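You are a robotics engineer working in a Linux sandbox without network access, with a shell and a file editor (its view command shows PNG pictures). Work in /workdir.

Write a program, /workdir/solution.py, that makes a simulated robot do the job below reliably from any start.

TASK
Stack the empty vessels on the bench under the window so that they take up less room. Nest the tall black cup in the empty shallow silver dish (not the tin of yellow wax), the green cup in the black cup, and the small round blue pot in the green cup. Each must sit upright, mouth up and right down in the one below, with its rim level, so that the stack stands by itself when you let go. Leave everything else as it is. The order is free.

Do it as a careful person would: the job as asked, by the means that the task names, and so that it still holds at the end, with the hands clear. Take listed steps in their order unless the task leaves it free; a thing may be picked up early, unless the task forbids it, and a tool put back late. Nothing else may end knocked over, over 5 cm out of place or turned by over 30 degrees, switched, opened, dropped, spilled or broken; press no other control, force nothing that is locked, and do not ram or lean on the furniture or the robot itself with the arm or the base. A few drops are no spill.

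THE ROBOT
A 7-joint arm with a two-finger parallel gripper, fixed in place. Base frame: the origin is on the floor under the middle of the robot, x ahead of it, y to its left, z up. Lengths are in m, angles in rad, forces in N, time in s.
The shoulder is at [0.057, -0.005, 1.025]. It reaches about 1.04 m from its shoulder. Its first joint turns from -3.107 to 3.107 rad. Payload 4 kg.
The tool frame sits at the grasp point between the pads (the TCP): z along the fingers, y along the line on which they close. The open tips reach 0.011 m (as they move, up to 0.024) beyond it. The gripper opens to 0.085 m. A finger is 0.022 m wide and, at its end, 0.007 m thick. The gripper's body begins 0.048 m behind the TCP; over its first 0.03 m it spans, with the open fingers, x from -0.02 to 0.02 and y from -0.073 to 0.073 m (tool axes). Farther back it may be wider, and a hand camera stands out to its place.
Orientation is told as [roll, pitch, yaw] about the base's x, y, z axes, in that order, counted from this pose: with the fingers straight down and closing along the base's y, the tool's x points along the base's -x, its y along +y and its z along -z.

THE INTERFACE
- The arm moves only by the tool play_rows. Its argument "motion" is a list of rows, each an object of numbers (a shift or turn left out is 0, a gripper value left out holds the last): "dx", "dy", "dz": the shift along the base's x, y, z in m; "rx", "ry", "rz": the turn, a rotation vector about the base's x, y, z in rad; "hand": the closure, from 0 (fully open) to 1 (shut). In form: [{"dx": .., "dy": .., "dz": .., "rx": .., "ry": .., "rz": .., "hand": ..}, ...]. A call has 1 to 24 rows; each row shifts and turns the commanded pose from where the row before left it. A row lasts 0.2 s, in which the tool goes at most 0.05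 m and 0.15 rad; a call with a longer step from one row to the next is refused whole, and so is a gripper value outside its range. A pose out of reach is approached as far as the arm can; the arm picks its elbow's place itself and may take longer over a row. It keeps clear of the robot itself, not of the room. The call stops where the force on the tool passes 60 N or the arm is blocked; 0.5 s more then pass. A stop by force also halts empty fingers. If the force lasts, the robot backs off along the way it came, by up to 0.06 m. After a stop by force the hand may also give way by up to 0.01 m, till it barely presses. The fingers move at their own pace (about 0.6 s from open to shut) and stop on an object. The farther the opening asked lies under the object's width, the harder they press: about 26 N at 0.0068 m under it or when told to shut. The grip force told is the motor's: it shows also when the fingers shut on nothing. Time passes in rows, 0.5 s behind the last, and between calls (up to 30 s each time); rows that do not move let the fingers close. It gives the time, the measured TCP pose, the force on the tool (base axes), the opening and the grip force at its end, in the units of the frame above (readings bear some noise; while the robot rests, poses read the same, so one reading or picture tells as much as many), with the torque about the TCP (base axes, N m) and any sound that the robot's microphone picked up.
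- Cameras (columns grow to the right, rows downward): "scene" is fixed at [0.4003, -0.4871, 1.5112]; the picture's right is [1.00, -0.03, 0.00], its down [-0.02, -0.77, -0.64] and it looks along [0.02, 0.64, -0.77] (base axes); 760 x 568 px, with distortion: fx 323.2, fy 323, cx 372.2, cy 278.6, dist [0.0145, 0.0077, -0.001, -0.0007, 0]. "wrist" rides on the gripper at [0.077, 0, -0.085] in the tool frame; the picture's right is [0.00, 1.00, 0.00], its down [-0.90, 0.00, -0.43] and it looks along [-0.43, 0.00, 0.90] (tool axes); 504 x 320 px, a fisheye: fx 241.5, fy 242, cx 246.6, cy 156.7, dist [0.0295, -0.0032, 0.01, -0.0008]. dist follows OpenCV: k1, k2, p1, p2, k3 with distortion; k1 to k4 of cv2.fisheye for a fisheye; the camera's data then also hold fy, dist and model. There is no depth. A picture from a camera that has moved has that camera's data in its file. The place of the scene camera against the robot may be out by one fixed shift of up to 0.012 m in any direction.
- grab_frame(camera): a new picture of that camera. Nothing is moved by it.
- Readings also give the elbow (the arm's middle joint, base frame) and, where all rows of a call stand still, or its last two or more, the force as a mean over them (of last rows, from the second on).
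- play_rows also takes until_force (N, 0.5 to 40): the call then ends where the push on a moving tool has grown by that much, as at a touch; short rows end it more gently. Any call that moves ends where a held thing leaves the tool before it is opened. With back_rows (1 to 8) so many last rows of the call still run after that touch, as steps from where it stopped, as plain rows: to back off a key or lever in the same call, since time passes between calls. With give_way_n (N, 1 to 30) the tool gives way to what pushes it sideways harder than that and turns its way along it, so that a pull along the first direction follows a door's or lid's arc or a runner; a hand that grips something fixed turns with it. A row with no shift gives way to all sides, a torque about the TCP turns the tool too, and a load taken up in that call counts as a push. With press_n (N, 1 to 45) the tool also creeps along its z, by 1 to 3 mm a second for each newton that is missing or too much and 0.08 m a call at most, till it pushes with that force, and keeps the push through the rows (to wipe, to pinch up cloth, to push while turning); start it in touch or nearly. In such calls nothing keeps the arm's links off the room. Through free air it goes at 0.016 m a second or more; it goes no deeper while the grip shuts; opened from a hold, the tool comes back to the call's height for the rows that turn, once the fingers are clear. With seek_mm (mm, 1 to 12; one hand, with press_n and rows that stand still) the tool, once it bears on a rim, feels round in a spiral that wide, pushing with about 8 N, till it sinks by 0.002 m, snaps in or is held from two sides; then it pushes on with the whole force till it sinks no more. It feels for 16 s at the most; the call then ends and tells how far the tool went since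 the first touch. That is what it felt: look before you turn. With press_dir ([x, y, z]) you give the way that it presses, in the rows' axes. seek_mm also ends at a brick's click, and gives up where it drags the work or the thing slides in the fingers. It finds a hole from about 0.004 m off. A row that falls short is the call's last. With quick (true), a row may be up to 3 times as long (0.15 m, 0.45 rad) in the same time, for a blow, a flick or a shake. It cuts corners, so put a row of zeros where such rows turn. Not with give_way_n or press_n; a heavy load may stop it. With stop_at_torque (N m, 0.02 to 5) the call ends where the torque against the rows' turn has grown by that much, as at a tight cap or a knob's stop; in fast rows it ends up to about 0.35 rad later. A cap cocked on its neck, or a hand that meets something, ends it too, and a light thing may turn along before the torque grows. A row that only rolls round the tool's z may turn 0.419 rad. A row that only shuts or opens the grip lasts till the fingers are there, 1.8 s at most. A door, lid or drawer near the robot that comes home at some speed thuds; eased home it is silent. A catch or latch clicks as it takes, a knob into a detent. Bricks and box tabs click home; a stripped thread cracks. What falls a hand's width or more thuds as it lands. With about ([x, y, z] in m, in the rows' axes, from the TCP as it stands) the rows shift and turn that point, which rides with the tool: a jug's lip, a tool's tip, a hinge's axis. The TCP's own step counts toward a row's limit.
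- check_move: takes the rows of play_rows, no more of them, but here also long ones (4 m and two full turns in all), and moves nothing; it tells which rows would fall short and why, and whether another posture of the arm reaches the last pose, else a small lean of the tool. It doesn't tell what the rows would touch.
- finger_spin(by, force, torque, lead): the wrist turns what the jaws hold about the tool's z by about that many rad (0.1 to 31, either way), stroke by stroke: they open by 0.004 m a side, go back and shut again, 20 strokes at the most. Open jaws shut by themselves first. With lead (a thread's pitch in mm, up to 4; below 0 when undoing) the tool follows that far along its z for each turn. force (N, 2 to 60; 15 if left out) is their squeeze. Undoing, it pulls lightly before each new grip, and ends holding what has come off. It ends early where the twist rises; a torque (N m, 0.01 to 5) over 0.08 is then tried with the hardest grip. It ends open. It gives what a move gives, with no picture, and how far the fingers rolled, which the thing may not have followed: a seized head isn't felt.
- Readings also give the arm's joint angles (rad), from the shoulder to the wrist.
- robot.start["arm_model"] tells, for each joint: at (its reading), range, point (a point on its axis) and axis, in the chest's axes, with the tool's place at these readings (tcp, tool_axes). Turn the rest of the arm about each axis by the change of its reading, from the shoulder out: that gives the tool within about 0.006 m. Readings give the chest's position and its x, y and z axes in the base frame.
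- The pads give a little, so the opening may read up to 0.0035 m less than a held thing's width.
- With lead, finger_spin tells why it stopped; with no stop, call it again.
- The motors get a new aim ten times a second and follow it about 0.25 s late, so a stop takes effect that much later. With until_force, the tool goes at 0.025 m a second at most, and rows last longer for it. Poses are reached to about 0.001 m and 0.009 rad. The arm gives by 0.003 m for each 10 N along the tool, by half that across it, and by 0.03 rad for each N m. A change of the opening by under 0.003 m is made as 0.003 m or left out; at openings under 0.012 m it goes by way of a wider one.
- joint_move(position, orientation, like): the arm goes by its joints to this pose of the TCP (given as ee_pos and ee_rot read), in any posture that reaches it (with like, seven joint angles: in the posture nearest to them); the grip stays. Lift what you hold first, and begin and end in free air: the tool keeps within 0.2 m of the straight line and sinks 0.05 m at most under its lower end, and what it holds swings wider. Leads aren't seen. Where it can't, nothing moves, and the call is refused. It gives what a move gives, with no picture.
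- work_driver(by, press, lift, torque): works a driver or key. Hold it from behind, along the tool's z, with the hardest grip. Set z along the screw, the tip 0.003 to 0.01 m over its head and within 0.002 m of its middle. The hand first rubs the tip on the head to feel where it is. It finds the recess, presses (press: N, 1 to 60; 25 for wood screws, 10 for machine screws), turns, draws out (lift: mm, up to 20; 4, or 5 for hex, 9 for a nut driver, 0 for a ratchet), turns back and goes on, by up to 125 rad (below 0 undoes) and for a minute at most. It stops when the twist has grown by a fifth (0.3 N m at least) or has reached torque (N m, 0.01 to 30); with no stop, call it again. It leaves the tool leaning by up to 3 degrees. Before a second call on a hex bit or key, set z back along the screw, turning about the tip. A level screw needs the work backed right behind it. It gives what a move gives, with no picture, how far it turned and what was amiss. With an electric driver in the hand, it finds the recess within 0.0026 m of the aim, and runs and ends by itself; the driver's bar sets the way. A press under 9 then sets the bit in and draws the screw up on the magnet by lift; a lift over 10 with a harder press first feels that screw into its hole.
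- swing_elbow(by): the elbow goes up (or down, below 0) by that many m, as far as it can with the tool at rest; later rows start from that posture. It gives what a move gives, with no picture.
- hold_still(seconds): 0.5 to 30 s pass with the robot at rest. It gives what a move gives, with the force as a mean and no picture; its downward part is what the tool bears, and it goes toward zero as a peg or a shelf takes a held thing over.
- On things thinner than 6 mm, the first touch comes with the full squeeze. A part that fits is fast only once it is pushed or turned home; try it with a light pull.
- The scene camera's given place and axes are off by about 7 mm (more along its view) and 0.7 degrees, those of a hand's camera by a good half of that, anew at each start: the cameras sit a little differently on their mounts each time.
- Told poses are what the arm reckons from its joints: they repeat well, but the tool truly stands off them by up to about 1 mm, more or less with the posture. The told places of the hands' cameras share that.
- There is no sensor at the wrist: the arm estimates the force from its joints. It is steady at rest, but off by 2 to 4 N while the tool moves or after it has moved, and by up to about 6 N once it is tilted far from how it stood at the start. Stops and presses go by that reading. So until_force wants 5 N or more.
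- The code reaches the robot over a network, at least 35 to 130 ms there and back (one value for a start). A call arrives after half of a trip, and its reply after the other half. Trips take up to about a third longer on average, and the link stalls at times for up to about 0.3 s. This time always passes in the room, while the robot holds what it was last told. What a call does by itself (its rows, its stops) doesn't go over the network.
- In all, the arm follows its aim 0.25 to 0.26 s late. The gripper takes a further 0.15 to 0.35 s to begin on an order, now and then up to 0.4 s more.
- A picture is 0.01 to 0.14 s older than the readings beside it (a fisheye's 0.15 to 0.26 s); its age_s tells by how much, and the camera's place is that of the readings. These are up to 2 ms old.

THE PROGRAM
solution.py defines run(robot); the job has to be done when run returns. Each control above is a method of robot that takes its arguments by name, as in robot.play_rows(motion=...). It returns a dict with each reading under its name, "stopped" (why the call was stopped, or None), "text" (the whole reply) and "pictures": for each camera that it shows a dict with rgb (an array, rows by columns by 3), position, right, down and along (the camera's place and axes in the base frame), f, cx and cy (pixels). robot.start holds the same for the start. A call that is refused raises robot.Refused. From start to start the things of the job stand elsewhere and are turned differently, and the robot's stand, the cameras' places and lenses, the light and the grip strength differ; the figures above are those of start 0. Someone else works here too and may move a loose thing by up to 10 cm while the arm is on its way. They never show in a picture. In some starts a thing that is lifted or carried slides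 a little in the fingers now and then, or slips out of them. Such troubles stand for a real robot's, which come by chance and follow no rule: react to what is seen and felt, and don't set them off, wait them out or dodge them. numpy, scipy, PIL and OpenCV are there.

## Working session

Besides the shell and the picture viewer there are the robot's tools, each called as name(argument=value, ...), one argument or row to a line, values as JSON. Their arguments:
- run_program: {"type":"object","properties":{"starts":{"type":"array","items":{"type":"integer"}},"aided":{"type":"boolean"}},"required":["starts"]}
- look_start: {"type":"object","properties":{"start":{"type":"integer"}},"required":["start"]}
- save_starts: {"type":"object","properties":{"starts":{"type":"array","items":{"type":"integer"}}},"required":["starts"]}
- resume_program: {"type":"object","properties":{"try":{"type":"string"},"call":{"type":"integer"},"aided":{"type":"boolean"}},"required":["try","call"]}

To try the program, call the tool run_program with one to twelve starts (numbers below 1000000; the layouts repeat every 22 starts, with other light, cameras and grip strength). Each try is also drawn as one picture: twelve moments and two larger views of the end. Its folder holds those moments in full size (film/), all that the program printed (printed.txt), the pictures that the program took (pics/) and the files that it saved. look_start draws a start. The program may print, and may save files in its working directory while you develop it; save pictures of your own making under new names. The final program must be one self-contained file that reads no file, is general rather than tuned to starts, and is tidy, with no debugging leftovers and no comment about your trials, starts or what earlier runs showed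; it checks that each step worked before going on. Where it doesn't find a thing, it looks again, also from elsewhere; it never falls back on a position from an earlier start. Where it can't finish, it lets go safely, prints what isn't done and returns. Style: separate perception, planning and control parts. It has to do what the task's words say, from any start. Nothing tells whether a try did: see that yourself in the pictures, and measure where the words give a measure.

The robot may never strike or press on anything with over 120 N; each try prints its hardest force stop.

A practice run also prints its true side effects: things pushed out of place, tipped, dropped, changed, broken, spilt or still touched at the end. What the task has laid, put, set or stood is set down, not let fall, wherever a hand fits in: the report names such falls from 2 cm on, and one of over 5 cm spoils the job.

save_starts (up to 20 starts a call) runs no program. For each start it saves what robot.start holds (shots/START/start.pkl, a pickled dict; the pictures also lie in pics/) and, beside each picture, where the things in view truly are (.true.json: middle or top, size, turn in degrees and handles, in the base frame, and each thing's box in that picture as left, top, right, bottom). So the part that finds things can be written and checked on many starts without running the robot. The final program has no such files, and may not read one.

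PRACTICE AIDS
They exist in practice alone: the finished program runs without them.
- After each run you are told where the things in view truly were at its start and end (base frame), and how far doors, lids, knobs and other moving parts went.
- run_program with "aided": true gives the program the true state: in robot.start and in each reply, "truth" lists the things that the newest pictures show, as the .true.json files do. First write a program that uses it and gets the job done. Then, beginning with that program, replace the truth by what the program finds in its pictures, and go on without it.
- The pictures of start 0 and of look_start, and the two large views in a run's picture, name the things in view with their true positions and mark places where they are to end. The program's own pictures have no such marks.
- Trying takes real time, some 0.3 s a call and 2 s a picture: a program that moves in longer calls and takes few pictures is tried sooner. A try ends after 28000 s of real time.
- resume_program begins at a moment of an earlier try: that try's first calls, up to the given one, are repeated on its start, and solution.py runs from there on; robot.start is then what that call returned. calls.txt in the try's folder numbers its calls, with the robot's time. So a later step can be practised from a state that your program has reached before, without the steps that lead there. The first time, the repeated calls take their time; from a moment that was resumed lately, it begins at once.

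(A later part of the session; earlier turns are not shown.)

View /workdir/dev/m0.png

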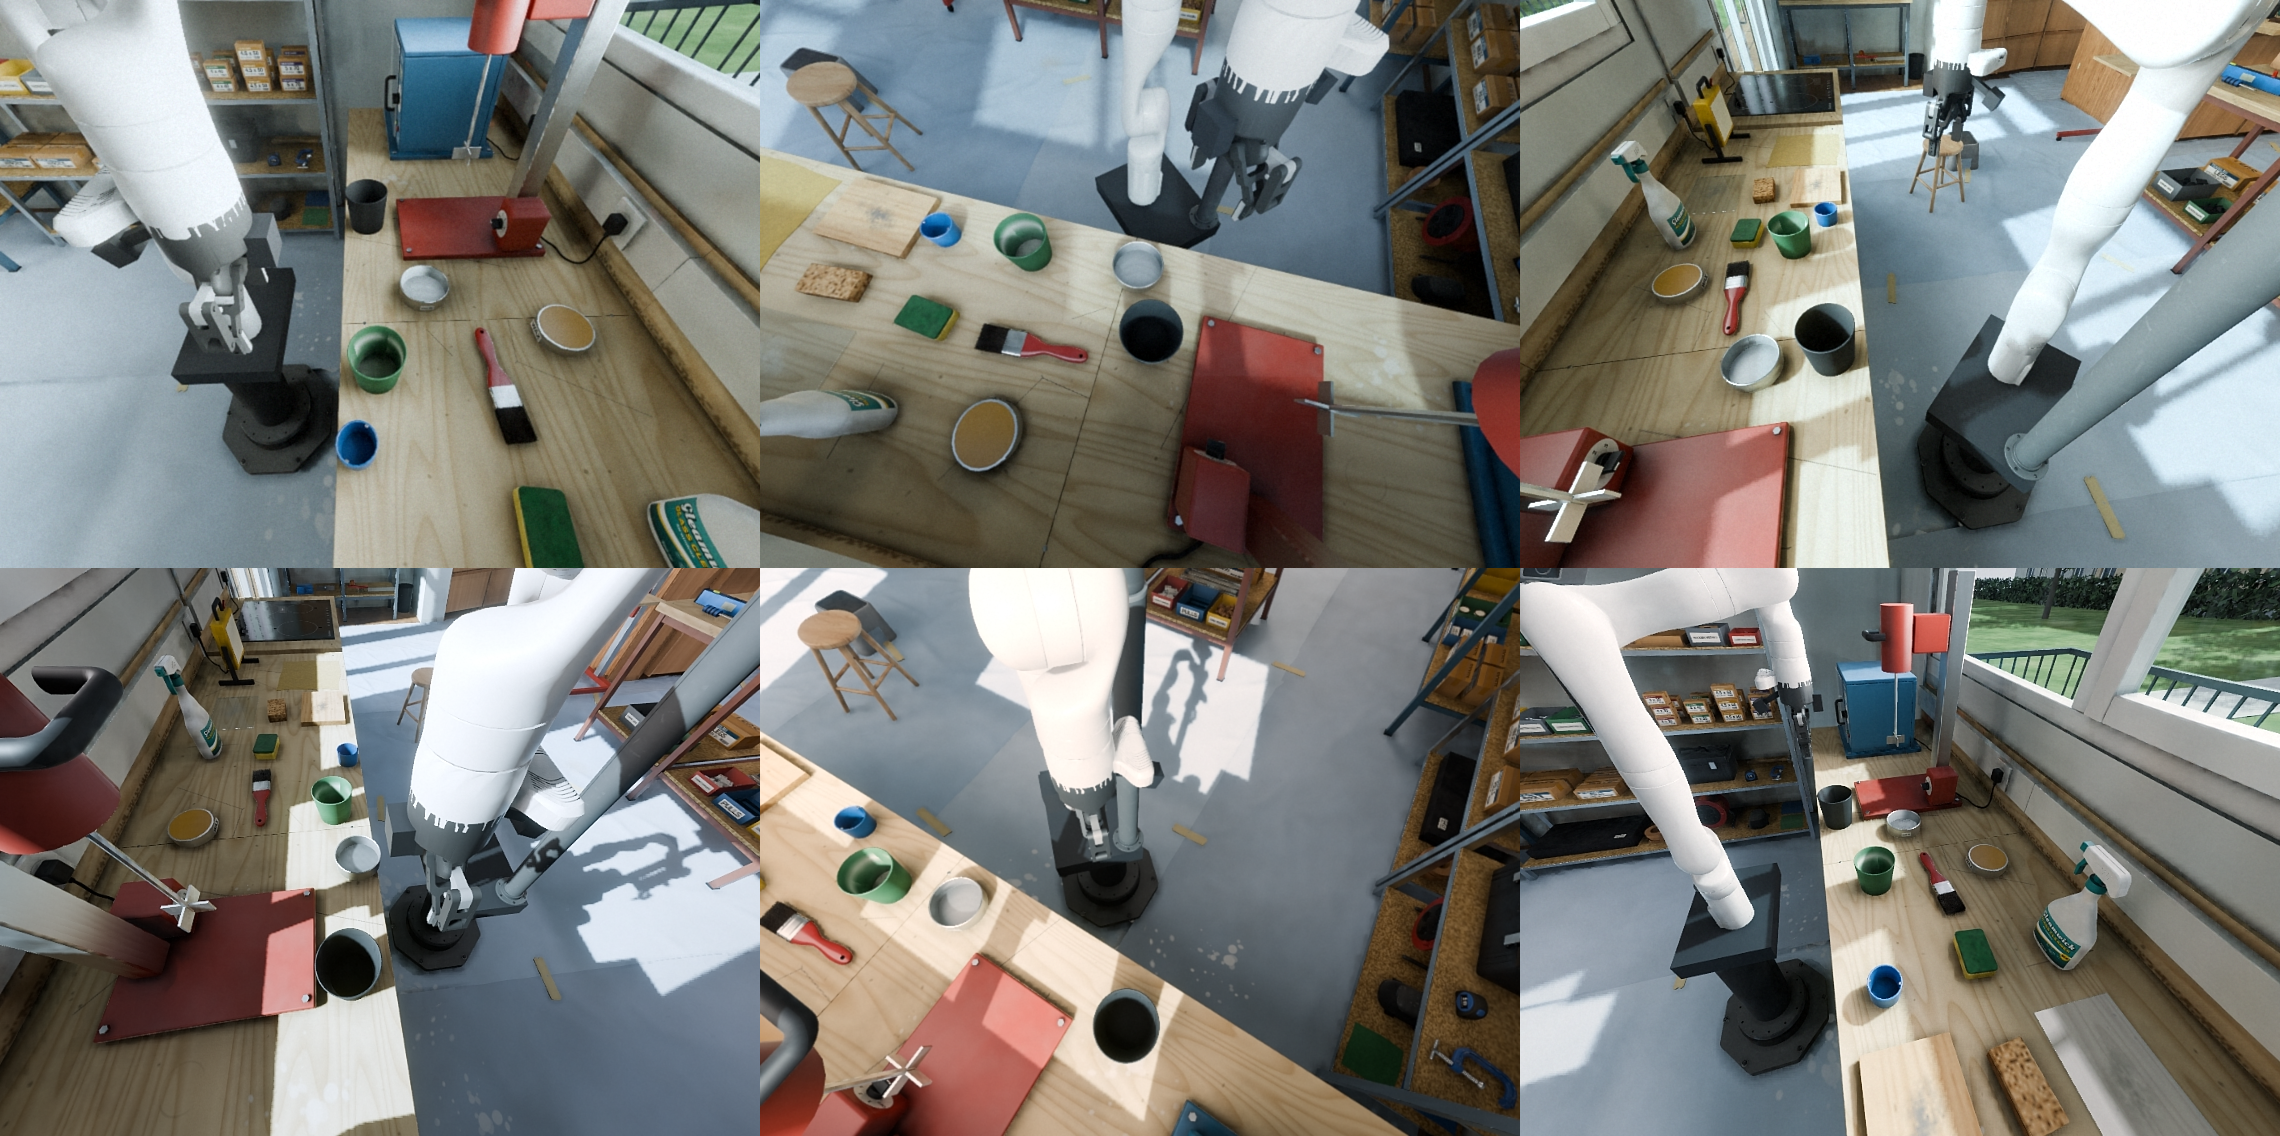

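View /workdir/dev/m6.png

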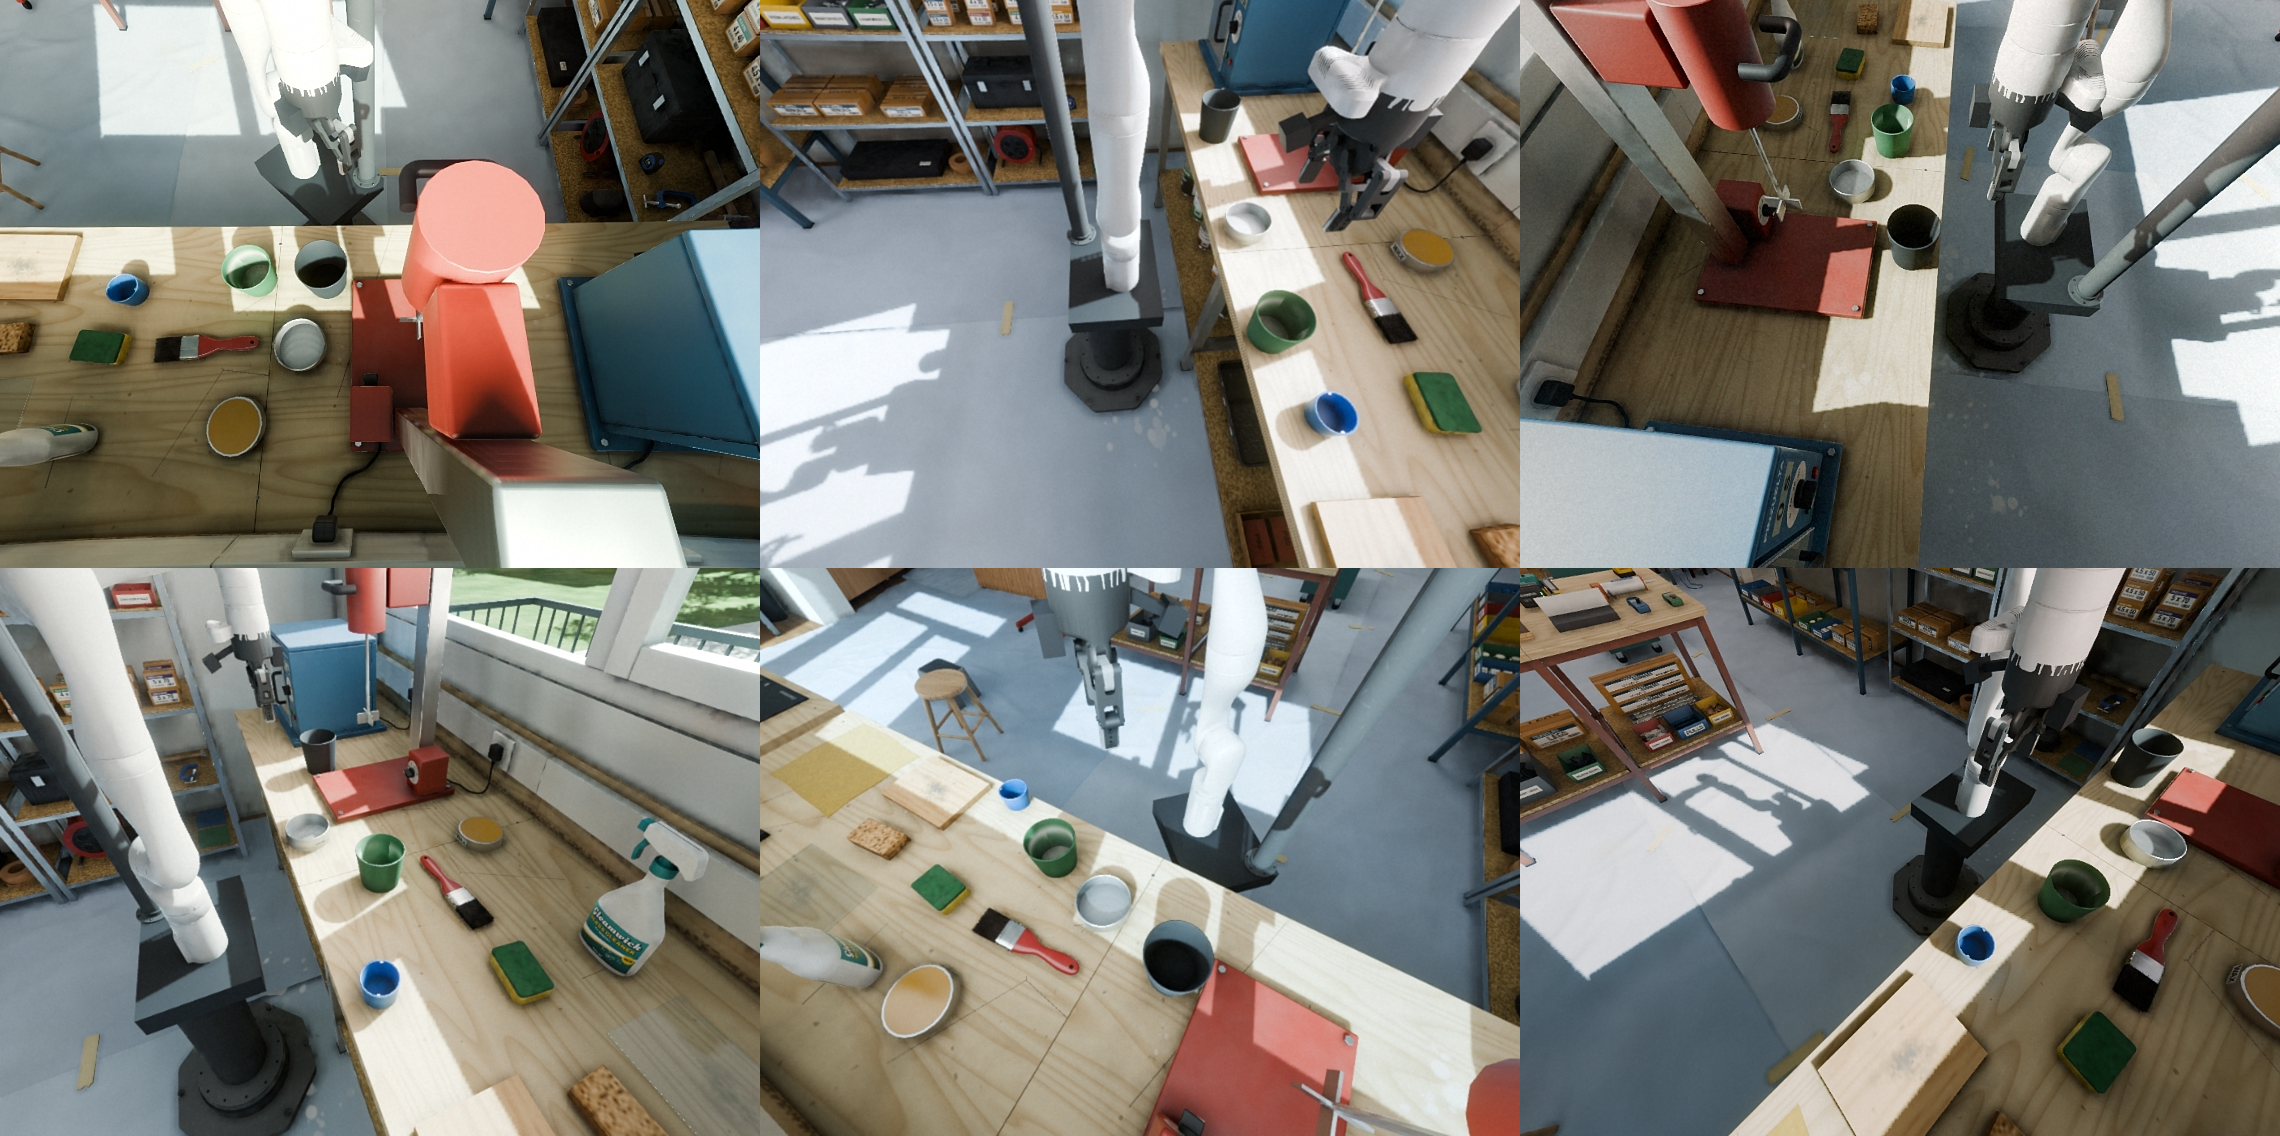

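View /workdir/dev/m12.png

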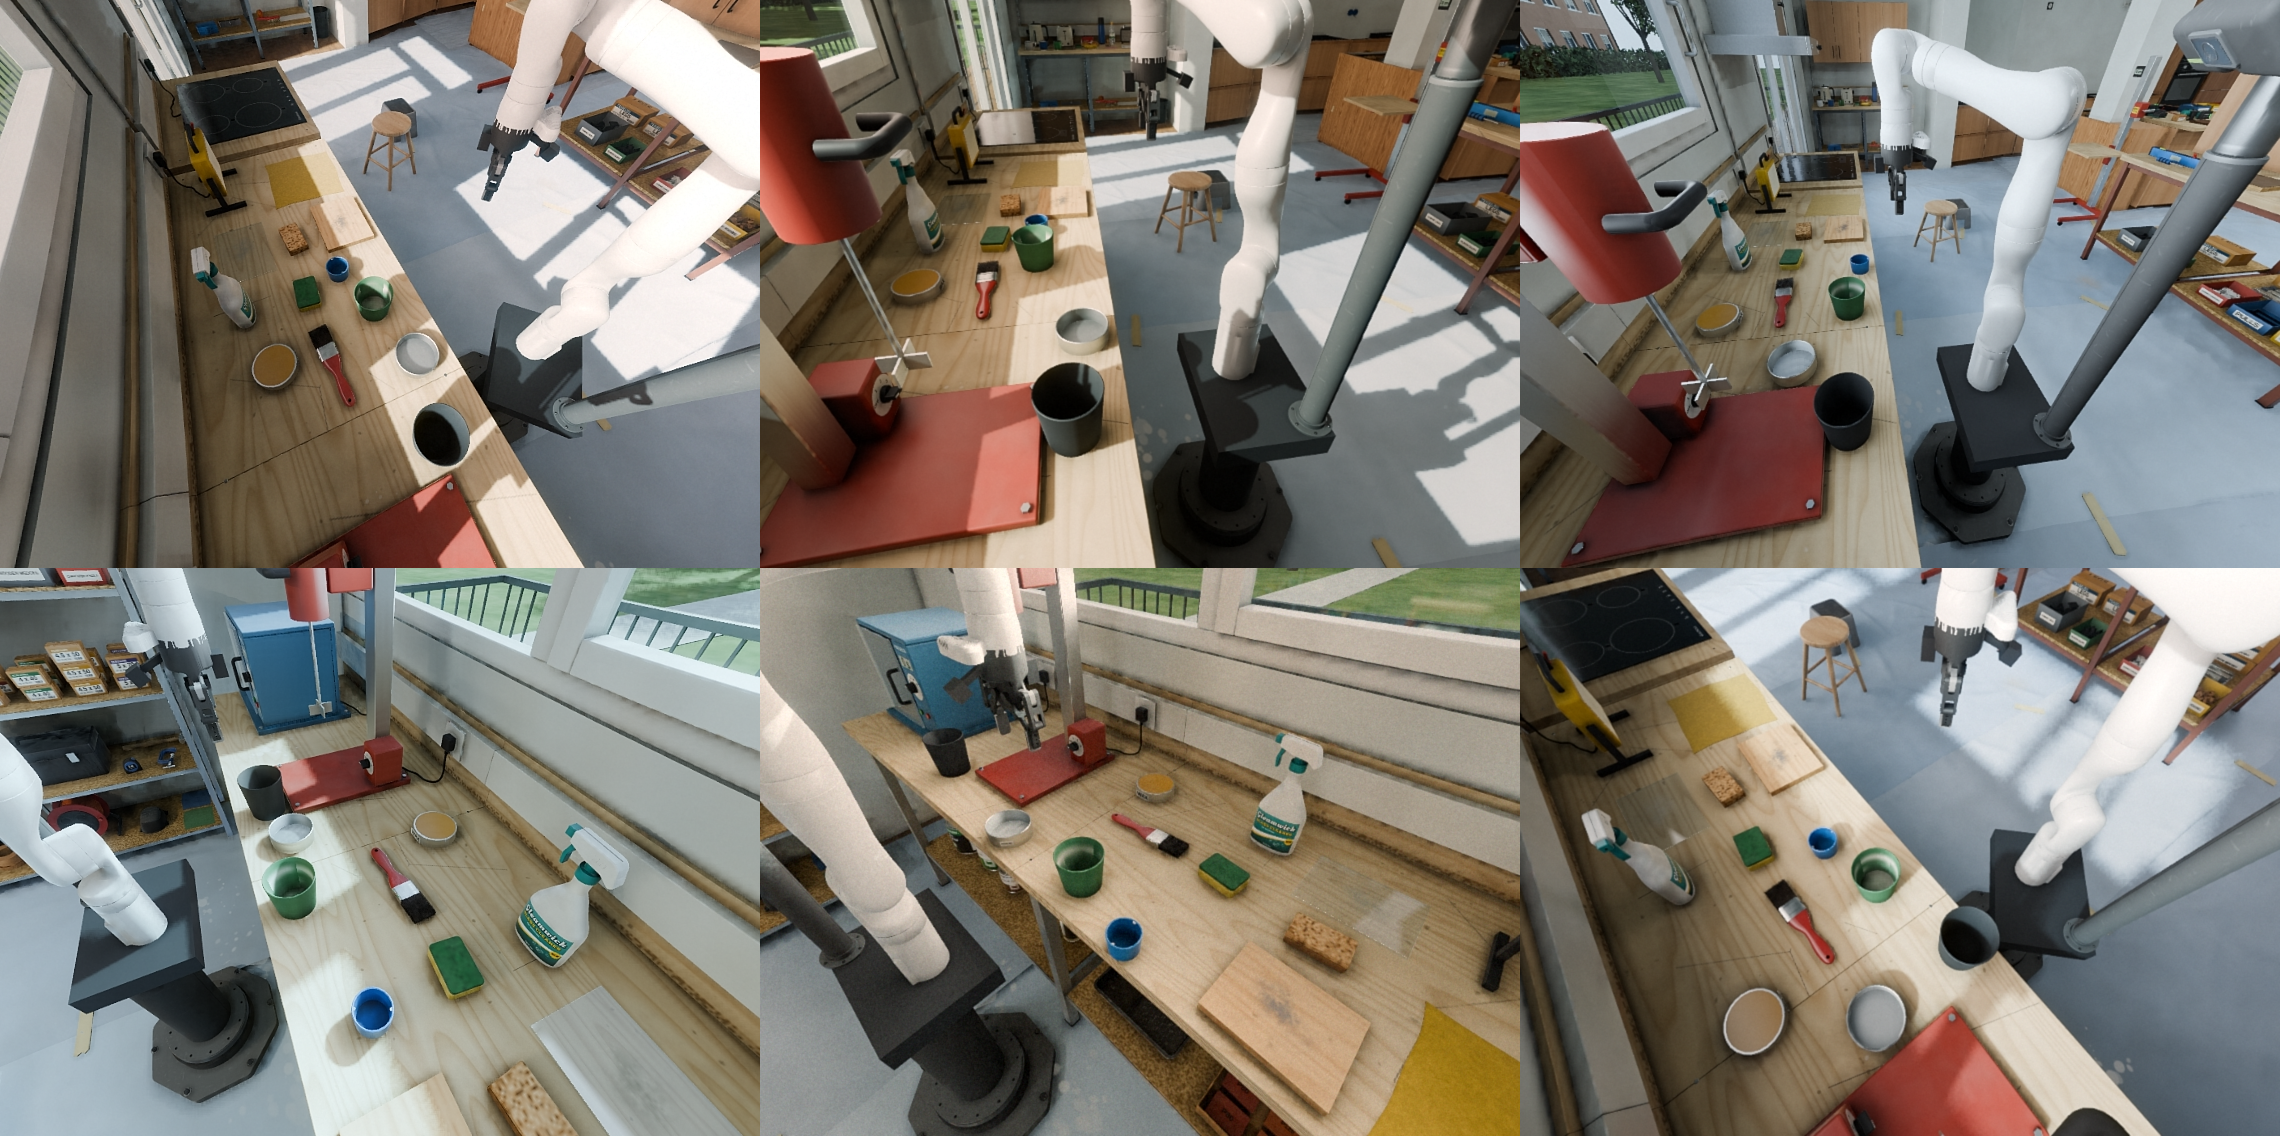

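```bash
cd /workdir; cat > dev/crops.py <<'E'
import pickle,json,numpy as np
from PIL import Image
names=['mixing cup','hard oil dish','plaster cup','back box']
S=[0,1,2,3,6,7,10,12]
M=Image.new('RGB',(250*len(S),250*4))
for i,s in enumerate(S):
    d=pickle.load(open(f'shots/{s}/start.pkl','rb'))
    im=Image.fromarray(d['pictures']['scene']['rgb'])
    for x in json.load(open(f'shots/{s}/pics/000_scene.true.json'))['things']:
        if x['name'] in names:
            l,t,r,b=x['box']; c=((l+r)/2,(t+b)/2); h=max(r-l,b-t)*0.6
            M.paste(im.crop((int(c[0]-h),int(c[1]-h),int(c[0]+h),int(c[1]+h))).resize((250,250),Image.BICUBIC),(250*i,250*names.index(x['name'])))
M.save('dev/crops.png')
E
python3 dev/crops.py
```

```text
(no output)
```

View /workdir/dev/crops.png

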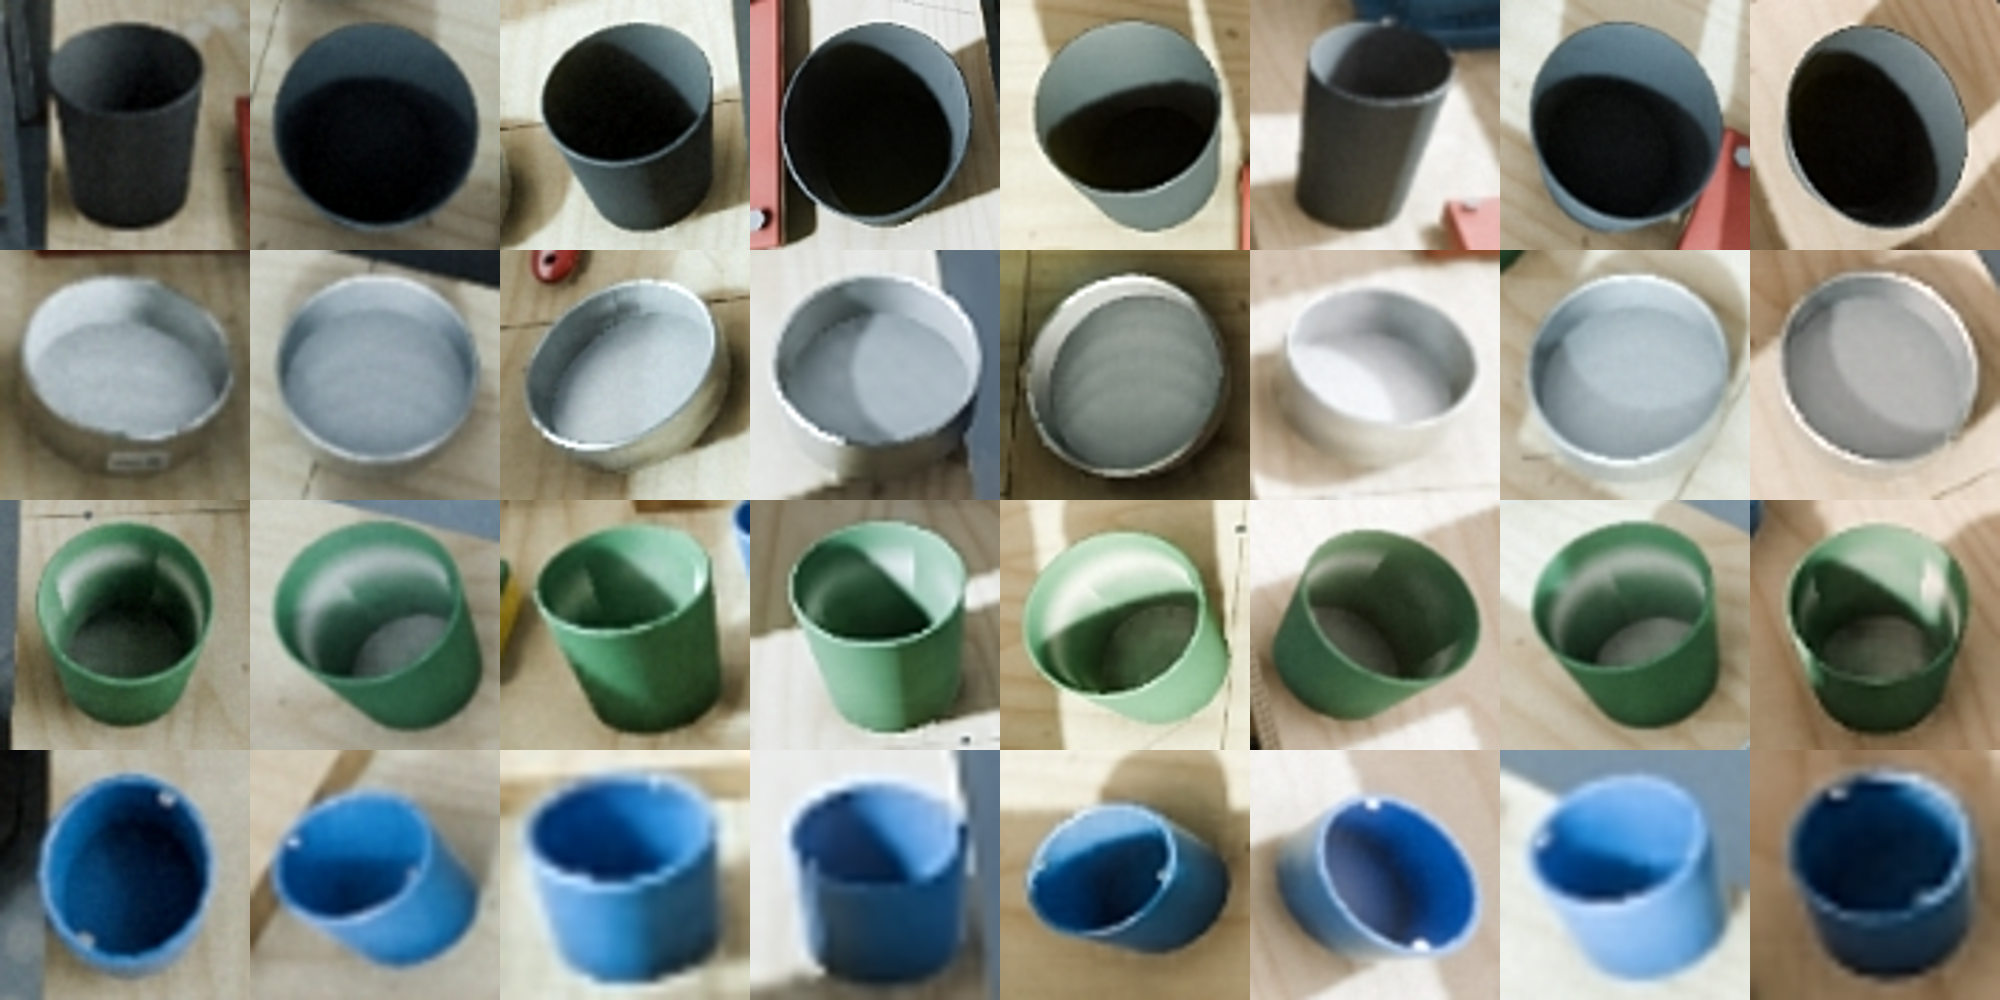

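```bash
cd /workdir; python3 - <<'E'
import pickle,json,numpy as np
for s in range(0,40):
    d=pickle.load(open(f'shots/{s}/start.pkl','rb'))
    w=d['pictures']['wrist']
    print(s,d['ee_pos'],d['joint angles'],d['elbow'],w['f'],w['cx'],w['cy'],w['rgb'].shape[:2], np.round(w['position']-d['ee_pos'],4))
E
cat > dev/lib0.py <<'E'
import numpy as np, pickle, math
from scipy.spatial.transform import Rotation as Rot
R0=np.diag([-1.,1.,-1.])
def rot_of(rpy): return Rot.from_euler('xyz',rpy).as_matrix()@R0
class Arm:
    def __init__(s,robot):
        s.r=robot; s.last=robot.start; s.n=0; s.log=[]; s.truth={}
        s.note(robot.start)
    def note(s,rep):
        if 'ee_pos' in rep: s.last=rep
        t=rep.get('truth')
        if t:
            if isinstance(t,dict): t=t.get('things',t)
            for x in t:
                if isinstance(x,dict): s.truth[x['name']]=x
        return rep
    @property
    def p(s): return np.array(s.last['ee_pos'])
    @property
    def R(s): return rot_of(s.last['ee_rot'])
    @property
    def yaw(s): return s.last['ee_rot'][2]
    def show(s,tag=''):
        l=s.last
        print(tag,'t',l['clock'],'p',l['ee_pos'],'r',l['ee_rot'],'F',l['wrist_force'],'T',l['torque'],'gap',l['finger_gap'],'gf',l['grasp_force'],'q',l['joint angles'],'stop',l['stopped'],list(l.get('pictures',{})))
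    def rows(s,rows,**k):
        for i in range(0,len(rows),24):
            rep=s.note(s.r.play_rows(motion=rows[i:i+24],**k))
            if rep['stopped']: break
        return rep
    def move(s,p=None,dyaw=0,R=None,step=0.04,hand=None,**k):
        d=np.zeros(3) if p is None else np.array(p)-s.p
        w=np.array([0,0,dyaw]) if R is None else Rot.from_matrix(R@s.R.T).as_rotvec()
        n=max(1,math.ceil(np.linalg.norm(d)/step),math.ceil(np.linalg.norm(w)/0.14))
        row=dict(dx=d[0]/n,dy=d[1]/n,dz=d[2]/n,rx=w[0]/n,ry=w[1]/n,rz=w[2]/n)
        row={a:float(b) for a,b in row.items()}
        if hand is not None: row['hand']=float(hand)
        return s.rows([dict(row) for _ in range(n)],**k)
    def hand(s,h): return s.rows([dict(hand=float(h))])
    def snap(s,cam,tag):
        rep=s.r.grab_frame(camera=cam); s.note(rep)
        s.log.append(dict(tag=tag,cam=cam,pic=rep['pictures'][cam],p=s.p,rot=s.last['ee_rot'],gap=s.last['finger_gap'],truth=dict(s.truth)))
        return rep
    def save(s): pickle.dump(s.log,open('log.pkl','wb'))
    def j7_to(s,q):
        return q-s.last['joint angles'][6]
E
cat dev/lib0.py > solution.py; cat >> solution.py <<'E'
def run(robot):
    a=Arm(robot); print(robot.start.get('truth'))
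    a.show('start')
    rep=a.move(dyaw=a.j7_to(-1.57)); a.show('turn'); print(rep['text']); print(rep.keys())
    rep=a.snap('wrist','t'); print(rep['text']); print(rep.keys())
    for nm,top in (('back box',0.945),('plaster cup',0.99),('hard oil dish',0.936),('mixing cup',1.01)):
        c=np.array(a.truth[nm]['centre'])
        a.move([c[0],c[1],1.15]); 
        a.move(dyaw=a.j7_to(-1.57)); a.show(nm)
        a.snap('wrist',nm+' high')
        a.move([c[0],c[1],top+0.05]); a.show(nm)
        a.snap('wrist',nm+' low'); a.snap('scene',nm+' low')
        a.move([c[0],c[1],1.15])
    a.save()
E
```

```text
0 [0.265, -0.2672, 1.2013] [-0.529, 0.063, 0.435, 1.3, -0.028, 1.784, -2.183] [0.0821, -0.0199, 1.445] 241.5 246.6 156.7 (320, 504) [-0.0762 -0.0006  0.0843]
1 [0.1694, 0.3358, 1.2012] [1.264, 0.11, 0.014, 1.244, -0.002, 1.787, 1.892] [0.079, 0.042, 1.443] 241.5 246.6 156.7 (320, 504) [-0.0758  0.0002  0.085 ]
2 [0.3629, -0.0995, 1.2016] [0.014, 0.017, 0.349, 1.344, -0.007, 1.78, -2.808] [0.0701, -0.006, 1.445] 241.5 246.6 156.7 (320, 504) [-0.0775  0.0002  0.0845]
3 [0.3127, 0.3373, 1.2009] [0.934, 0.284, 0.014, 1.025, -0.005, 1.834, 2.222] [0.1339, 0.0919, 1.4288] 241.5 246.6 156.7 (320, 504) [-0.0777 -0.0006  0.0846]
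4 [0.0446, 0.3734, 1.2012] [1.593, 0.162, -0.017, 1.183, 0.003, 1.798, 1.531] [0.0639, 0.0679, 1.4398] 241.5 246.6 156.7 (320, 504) [-0.0762 -0.0008  0.0849]
5 [0.3558, 0.1221, 1.2019] [0.293, 0.031, -0.098, 1.328, 0.003, 1.78, 2.751] [0.0741, -0.0011, 1.445] 241.5 246.6 156.7 (320, 504) [-0.0776  0.0008  0.0846]
6 [0.1839, 0.3282, 1.2013] [1.216, 0.103, 0.012, 1.251, -0.002, 1.787, 1.937] [0.0801, 0.039, 1.443] 241.5 246.6 156.7 (320, 504) [-0.0757 -0.0006  0.0846]
7 [0.3262, -0.1874, 1.2011] [-0.089, 0.033, 0.56, 1.333, -0.017, 1.782, -2.496] [0.077, -0.0079, 1.4451] 241.5 246.6 156.7 (320, 504) [-0.0761  0.0006  0.0847]
8 [0.2913, 0.2374, 1.2372] [0.887, 0.079, 0.106, 1.161, -0.009, 1.902, 2.358] [0.086, 0.0229, 1.444] 241.5 246.6 156.7 (320, 504) [-0.0773  0.0011  0.0844]
9 [0.3206, 0.1968, 1.2011] [0.628, 0.045, -0.016, 1.314, 0.002, 1.78, 2.499] [0.0791, 0.0071, 1.4451] 241.5 246.6 156.7 (320, 504) [-0.0777 -0.0001  0.0847]
10 [0.3448, 0.1495, 1.2631] [0.147, 0.101, -0.4, 1.056, 0.044, 1.993, 2.616] [0.1, 0.0001, 1.4439] 241.5 246.6 156.7 (320, 504) [-0.0756  0.0001  0.0847]
11 [0.2444, -0.287, 1.2014] [-0.642, 0.075, 0.407, 1.288, -0.03, 1.784, -2.1] [0.0831, -0.025, 1.4439] 241.5 246.6 156.7 (320, 504) [-0.0777  0.001   0.0846]
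12 [0.3551, -0.1246, 1.2013] [0.026, 0.019, 0.447, 1.342, -0.009, 1.78, -2.723] [0.0711, -0.0059, 1.4449] 241.5 246.6 156.7 (320, 504) [-0.0761  0.0007  0.0847]
13 [0.2248, -0.3017, 1.2336] [-0.806, 0.105, 0.319, 1.147, -0.035, 1.895, -2.026] [0.088, -0.0371, 1.4432] 241.5 246.6 156.7 (320, 504) [-0.0775 -0.0007  0.0847]
14 [0.2868, -0.2443, 1.2016] [-0.387, 0.052, 0.482, 1.311, -0.026, 1.782, -2.278] [0.081, -0.0152, 1.445] 241.5 246.6 156.7 (320, 504) [-0.076   0.0003  0.0846]
15 [0.3745, 0.0441, 1.2017] [-1.038, 0.223, -1.492, 1.312, 0.23, 1.803, 2.744] [0.094, -0.08, 1.4371] 241.5 246.6 156.7 (320, 504) [-0.0767 -0.0012  0.0845]
16 [0.3706, -0.0646, 1.2013] [0.105, 0.014, 0.325, 1.347, -0.005, 1.78, -2.923] [0.0689, -0.005, 1.4449] 241.5 246.6 156.7 (320, 504) [-0.0758  0.      0.0848]
17 [0.3724, -0.0544, 1.2309] [0.246, 0.031, 0.45, 1.234, -0.016, 1.88, -2.944] [0.0772, -0.0019, 1.4449] 241.5 246.6 156.7 (320, 504) [-0.0763  0.0006  0.0849]
18 [0.315, -0.2057, 1.2252] [-0.288, 0.056, 0.436, 1.23, -0.024, 1.861, -2.426] [0.0828, -0.0129, 1.445] 241.5 246.6 156.7 (320, 504) [-0.0759 -0.0008  0.0846]
19 [0.3243, 0.1912, 1.2013] [0.613, 0.045, -0.009, 1.316, 0.0, 1.78, 2.519] [0.0778, 0.0061, 1.4451] 241.5 246.6 156.7 (320, 504) [-0.0774 -0.0009  0.0844]
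20 [0.3612, 0.1051, 1.2016] [0.33, 0.028, -0.002, 1.333, -0.002, 1.78, 2.806] [0.0729, -0.001, 1.4449] 241.5 246.6 156.7 (320, 504) [-0.0758  0.0013  0.0844]
21 [0.3731, 0.2676, 1.2011] [0.665, 0.262, -0.059, 1.056, 0.016, 1.826, 2.424] [0.1481, 0.063, 1.4309] 241.5 246.6 156.7 (320, 504) [-0.0779 -0.0007  0.0848]
22 [0.3585, -0.2879, 1.2017] [-0.733, 0.265, 0.058, 1.049, -0.016, 1.829, -2.354] [0.1378, -0.078, 1.4309] 241.5 246.6 156.7 (320, 504) [-0.0776 -0.0009  0.0848]
23 [0.3592, 0.1134, 1.2232] [2.173, -0.229, 1.477, 1.278, 0.239, 1.876, 2.517] [0.12, -0.0669, 1.436] 241.5 246.6 156.7 (320, 504) [-0.0759 -0.0001  0.0844]
24 [0.3711, -0.0621, 1.2015] [0.091, 0.016, 0.302, 1.347, -0.005, 1.78, -2.934] [0.0688, -0.0051, 1.4452] 241.5 246.6 156.7 (320, 504) [-0.0778 -0.0009  0.0842]
25 [0.3669, -0.0816, 1.2014] [0.054, 0.016, 0.328, 1.346, -0.005, 1.78, -2.869] [0.0689, -0.0052, 1.4448] 241.5 246.6 156.7 (320, 504) [-0.0761 -0.0005  0.0846]
26 [0.0665, 0.3698, 1.2016] [1.545, 0.15, -0.007, 1.194, 0.002, 1.794, 1.592] [0.067, 0.0629, 1.4411] 241.5 246.6 156.7 (320, 504) [-0.0763  0.0009  0.0845]
27 [0.334, -0.1752, 1.2008] [-0.028, 0.031, 0.576, 1.335, -0.016, 1.78, -2.543] [0.076, -0.0068, 1.445] 241.5 246.6 156.7 (320, 504) [-0.0758  0.0007  0.0847]
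28 [0.3639, 0.0949, 1.2011] [1.962, -0.148, 1.473, 1.365, 0.15, 1.787, 2.683] [0.0919, -0.0479, 1.4422] 241.5 246.6 156.7 (320, 504) [-0.0768 -0.0015  0.0846]
29 [0.2956, -0.2333, 1.2312] [-0.382, 0.07, 0.456, 1.196, -0.033, 1.883, -2.314] [0.0879, -0.018, 1.4441] 241.5 246.6 156.7 (320, 504) [-0.0768 -0.0009  0.0845]
30 [0.2507, -0.2804, 1.2224] [-0.583, 0.084, 0.454, 1.211, -0.038, 1.854, -2.115] [0.088, -0.0261, 1.444] 241.5 246.6 156.7 (320, 504) [-0.0758 -0.0007  0.0844]
31 [0.3285, -0.1832, 1.2012] [-0.119, 0.033, 0.513, 1.332, -0.017, 1.782, -2.512] [0.0759, -0.008, 1.445] 241.5 246.6 156.7 (320, 504) [-0.0765  0.0003  0.0846]
32 [0.3334, 0.3171, 1.2011] [0.866, 0.276, 0.016, 1.033, -0.005, 1.833, 2.29] [0.1391, 0.0841, 1.4301] 241.5 246.6 156.7 (320, 504) [-0.0766 -0.0013  0.0847]
33 [0.3894, 0.2435, 1.2012] [0.59, 0.257, -0.066, 1.063, 0.019, 1.824, 2.494] [0.1512, 0.055, 1.4322] 241.5 246.6 156.7 (320, 504) [-0.0758  0.001   0.0845]
34 [0.3759, 0.0186, 1.2394] [1.986, -0.356, 1.344, 1.216, 0.38, 1.981, 2.642] [0.1259, -0.125, 1.4209] 241.5 246.6 156.7 (320, 504) [-0.0776  0.0008  0.0845]
35 [0.377, -0.0095, 1.2013] [1.916, -0.485, 1.201, 1.367, 0.482, 1.92, 2.564] [0.1339, -0.1762, 1.3999] 241.5 246.6 156.7 (320, 504) [-0.0782 -0.0002  0.0845]
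36 [0.3292, 0.1817, 1.2402] [0.586, 0.068, -0.003, 1.162, 0.0, 1.911, 2.557] [0.087, 0.0111, 1.4449] 241.5 246.6 156.7 (320, 504) [-0.0775 -0.001   0.0846]
37 [0.3762, 0.0143, 1.2012] [2.059, -0.555, 1.138, 1.367, 0.546, 1.969, 2.388] [0.17, -0.1872, 1.3851] 241.5 246.6 156.7 (320, 504) [-0.0775 -0.0006  0.0846]
38 [0.4169, 0.1942, 1.2015] [0.281, 0.262, -0.321, 1.068, 0.084, 1.824, 2.573] [0.1639, 0.0241, 1.4321] 241.5 246.6 156.7 (320, 504) [-0.0766  0.0009  0.0846]
39 [0.1228, 0.3555, 1.2012] [1.396, 0.129, 0.005, 1.222, -0.002, 1.791, 1.751] [0.0751, 0.0528, 1.442] 241.5 246.6 156.7 (320, 504) [-0.0772  0.001   0.0846]
```

run_program(
  starts=[0],
  aided=true,
)

```text
start 0: the program ran to its end; ended at 27 s after 30 calls; force stops 0; side effects: none; picture: runs/003_start0/film.png
truly, at the start (base frame, m): mixing cup middle [0.403, 0.228, 0.955], turned -121.0 degrees; hard oil dish middle [0.527, -0.022, 0.918], turned 0.0 degrees; plaster cup middle [0.412, -0.215, 0.945], turned -74.0 degrees; back box middle [0.375, -0.348, 0.923], turned -123.0 degrees
truly, at the end (base frame, m): mixing cup middle [0.403, 0.228, 0.955], turned -121.0 degrees; hard oil dish middle [0.527, -0.022, 0.918], turned 0.0 degrees; plaster cup middle [0.412, -0.215, 0.945], turned -74.0 degrees; back box middle [0.375, -0.348, 0.923], turned -123.0 degrees; mixer paddle middle [0.63, 0.2, 1.172], turned to 0.0 degrees (shut 0.0, open 360.0); filler mixer head middle [0.659, 0.2, 1.394], slid to 0.0 (shut 0.0, open 0.17); filler mixer speed dial middle [0.72, 0.122, 0.98], turned to 0.0 degrees (shut 0.0, open 150.0); paint shaker timer dial middle [0.51, 0.632, 1.075], turned to 0.0 degrees (shut 0.0, open 120.0)
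truly, parts that move: mixer paddle turns from 0 (shut) to 360 (open) degrees: 0 at the start, 0 to 0 on the way, 0 at the end; filler mixer speed dial turns from 0 (shut) to 150 (open) degrees: 0 at the start, 0 to 0 on the way, 0 at the end; filler mixer head slides from 0 (shut) to 170 (open) mm: 0 at the start, 0 to 0 on the way, 0 at the end; paint shaker timer dial turns from 0 (shut) to 120 (open) degrees: 0 at the start, 0 to 0 on the way, 0 at the end
ist']
turn t 1.6 p [0.2652, -0.2673, 1.2013] r [0.002, -0.002, 0.613] F [-0.4, -0.9, 0.7] T [0.05, -0.1, 0.08] gap 0.0851 gf 0.0 q [-0.553, 0.066, 0.41, 1.297, -0.03, 1.785, -1.573] stop None []
clock: 1.6
ee_pos: [0.2652, -0.2673, 1.2013]
ee_rot: [0.002, -0.002, 0.613]
wrist_force: [-0.4, -0.9, 0.7]
torque: [0.05, -0.1, 0.08]
finger_gap: 0.0851
grasp_force: 0.0
joint angles: [-0.553, 0.066, 0.41, 1.297, -0.03, 1.785, -1.573]
elbow: [0.083, -0.0212, 1.4439]
joints allow a turn about the tool's z of: [1.396, -4.538]
chest position: [-0.0, -0.0001, 1.0248]
chest axes: [[1.0, 0.0, 0.0], [0.0, 1.0, 0.0], [0.0, 0.0, 1.0]]
dict_keys(['stopped', 'text', 'clock', 'ee_pos', 'ee_rot', 'wrist_force', 'torque', 'finger_gap', 'grasp_force', 'joint angles', 'elbow', "joints allow a turn about the tool's z of", 'chest position', 'chest axes', 'truth', 'pictures'])
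taken
dict_keys(['stopped', 'text', 'taken', 'truth', 'pictures'])
back box t 4.6 p [0.3742, -0.3477, 1.151] r [0.002, -0.002, 0.611] F [0.6, -1.3, -0.3] T [0.16, 0.01, -0.21] gap 0.0851 gf 0.0 q [-0.597, 0.393, 0.421, 1.052, -0.161, 1.728, -1.567] stop None []
back box t 6.8 p [0.3763, -0.3487, 0.9944] r [0.002, -0.002, 0.611] F [-1.1, -1.4, 1.3] T [0.16, -0.31, 0.06] gap 0.0851 gf 0.2 q [-0.567, 0.438, 0.412, 1.492, -0.182, 1.25, -1.531] stop None []
plaster cup t 10.9 p [0.4123, -0.2154, 1.1486] r [0.002, -0.002, 0.935] F [0.3, -0.6, -0.3] T [-0.1, -0.15, -0.09] gap 0.0851 gf 0.1 q [-0.309, 0.239, 0.337, 1.262, -0.08, 1.655, -1.576] stop None []
plaster cup t 12.2 p [0.4118, -0.2148, 1.0404] r [0.002, -0.002, 0.934] F [-0.4, -1.1, 0.7] T [0.12, -0.21, 0.01] gap 0.0851 gf 0.1 q [-0.34, 0.262, 0.279, 1.578, -0.075, 1.314, -1.58] stop None []
hard oil dish t 16.7 p [0.5271, -0.023, 1.1492] r [0.001, -0.002, 1.47] F [0.0, 0.0, 1.0] T [0.13, -0.08, 0.01] gap 0.0851 gf 0.1 q [-0.002, 0.38, 0.086, 1.051, -0.033, 1.714, -1.593] stop None []
hard oil dish t 18.3 p [0.5276, -0.0212, 0.9861] r [0.004, 0.0, 1.466] F [-0.5, -1.7, 0.6] T [0.07, -0.22, 0.09] gap 0.0851 gf 0.1 q [0.01, 0.428, 0.089, 1.508, -0.04, 1.211, -1.59] stop None []
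mixing cup t 24.1 p [0.4034, 0.228, 1.1494] r [-0.002, 0.004, 2.178] F [-0.7, -0.6, 0.7] T [-0.01, -0.25, 0.0] gap 0.0851 gf 0.0 q [0.449, 0.244, -0.192, 1.25, 0.051, 1.649, -1.593] stop None []
mixing cup t 25.3 p [0.4027, 0.2284, 1.0596] r [-0.002, 0.004, 2.176] F [-0.2, 0.1, 0.6] T [-0.02, -0.18, 0.24] gap 0.0851 gf 0.1 q [0.445, 0.257, -0.188, 1.52, 0.052, 1.367, -1.602] stop None []
```

```bash
cd /workdir; ls -R runs/003_start0 | head -60; head -c 1500 runs/003_start0/printed.txt; cat runs/003_start0/calls.txt | head -20; cat > dev/mont.py <<'E'
import sys,glob
from PIL import Image
out=sys.argv[1]; cols=int(sys.argv[2]); sc=float(sys.argv[3]); fs=sys.argv[4:]
ims=[Image.open(f).convert('RGB') for f in fs]
w=int(max(i.width for i in ims)*sc); h=int(max(i.height for i in ims)*sc)
M=Image.new('RGB',(w*cols,h*((len(ims)+cols-1)//cols)))
for k,i in enumerate(ims): M.paste(i.resize((int(i.width*sc),int(i.height*sc)),Image.BICUBIC),(w*(k%cols),h*(k//cols)))
M.save(out)
E
python3 dev/mont.py dev/a.png 3 1.3 runs/003_start0/pics/*wrist.png
```

```text
runs/003_start0:
calls.txt
film
film.png
log.pkl
pics
printed.txt
solution.py

runs/003_start0/film:
00_0s.png
01_7s.png
02_7s.png
03_7s.png
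04_12s.png
05_12s.png
06_18s.png
07_18s.png
08_24s.png
09_24s.png
10_25s.png
11_27s.png

runs/003_start0/pics:
000_scene.json
000_scene.png
000_wrist.json
000_wrist.png
002_wrist.json
002_wrist.png
005_wrist.json
005_wrist.png
008_wrist.json
008_wrist.png
009_scene.json
009_scene.png
013_wrist.json
013_wrist.png
016_wrist.json
016_wrist.png
017_scene.json
017_scene.png
021_wrist.json
021_wrist.png
024_wrist.json
024_wrist.png
025_scene.json
025_scene.png
030_wrist.json
030_wrist.png
032_wrist.json
032_wrist.png
033_scene.json
033_scene.png
[{'name': 'mixing cup', 'centre': [0.403, 0.228, 0.955], 'size': [0.11, 0.107, 0.11], 'yaw': -121.0, 'tilt': 0, 'foot_top_z': [0.9, 1.01]}, {'name': 'hard oil dish', 'centre': [0.527, -0.022, 0.918], 'size': [0.11, 0.108, 0.036], 'yaw': 0.0, 'tilt': 0, 'foot_top_z': [0.9, 0.936]}, {'name': 'plaster cup', 'centre': [0.412, -0.215, 0.945], 'size': [0.104, 0.101, 0.09], 'yaw': -74.0, 'tilt': 0, 'foot_top_z': [0.9, 0.99]}, {'name': 'back box', 'centre': [0.375, -0.348, 0.923], 'size': [0.068, 0.068, 0.045], 'yaw': -123.0, 'tilt': 0, 'foot_top_z': [0.9, 0.945]}]
start t 0.0 p [0.265, -0.2672, 1.2013] r [0.0, 0.0, 0.002] F [0.0, 0.0, 0.0] T [0.0, 0.0, 0.0] gap 0.0851 gf 0.2 q [-0.529, 0.063, 0.435, 1.3, -0.028, 1.784, -2.183] stop None ['scene', 'wrist']
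turn t 1.6 p [0.2652, -0.2673, 1.2013] r [0.002, -0.002, 0.613] F [-0.4, -0.9, 0.7] T [0.05, -0.1, 0.08] gap 0.0851 gf 0.0 q [-0.553, 0.066, 0.41, 1.297, -0.03, 1.785, -1.573] stop None []
clock: 1.6
ee_pos: [0.2652, -0.2673, 1.2013]
ee_rot: [0.002, -0.002, 0.613]
wrist_force: [-0.4, -0.9, 0.7]
torque: [0.05, -0.1, 0.08]
finger_gap: 0.0851
grasp_force: 0.0
joint angles: [-0.553, 0.066, 0.41, 1.297, -0.03, 1.785, -1.573]
elbow: [0.083, -0.0212, 1.4439]
joints allow a turn about the tool's z of: [1.396, -4.538]
chest position: [-0.0, -0.0001, 1.0248]
chest axes: [[1.0, 0.0, 0.0], [0.0, 1.0, 0.0], [0.0, 0.0, 1.0]]
dict_keys(['stopped', 'text', 'clock', 'ee_pos', 'ee_rot', 'wrist_force', 'torque', 'finger_gap', 'grasp_force', 'joint an1 1.6 s play_rows
2 1.6 s grab_frame
3 3.7 s play_rows
4 4.6 s play_rows
5 4.7 s grab_frame
6 6.8 s play_rows
7 6.8 s grab_frame
8 6.9 s grab_frame
9 8.4 s play_rows
10 9.8 s play_rows
11 10.9 s play_rows
12 11.0 s grab_frame
13 12.2 s play_rows
14 12.2 s grab_frame
15 12.3 s grab_frame
16 13.5 s play_rows
17 15.4 s play_rows
18 16.7 s play_rows
19 16.8 s grab_frame
20 18.3 s play_rows
```

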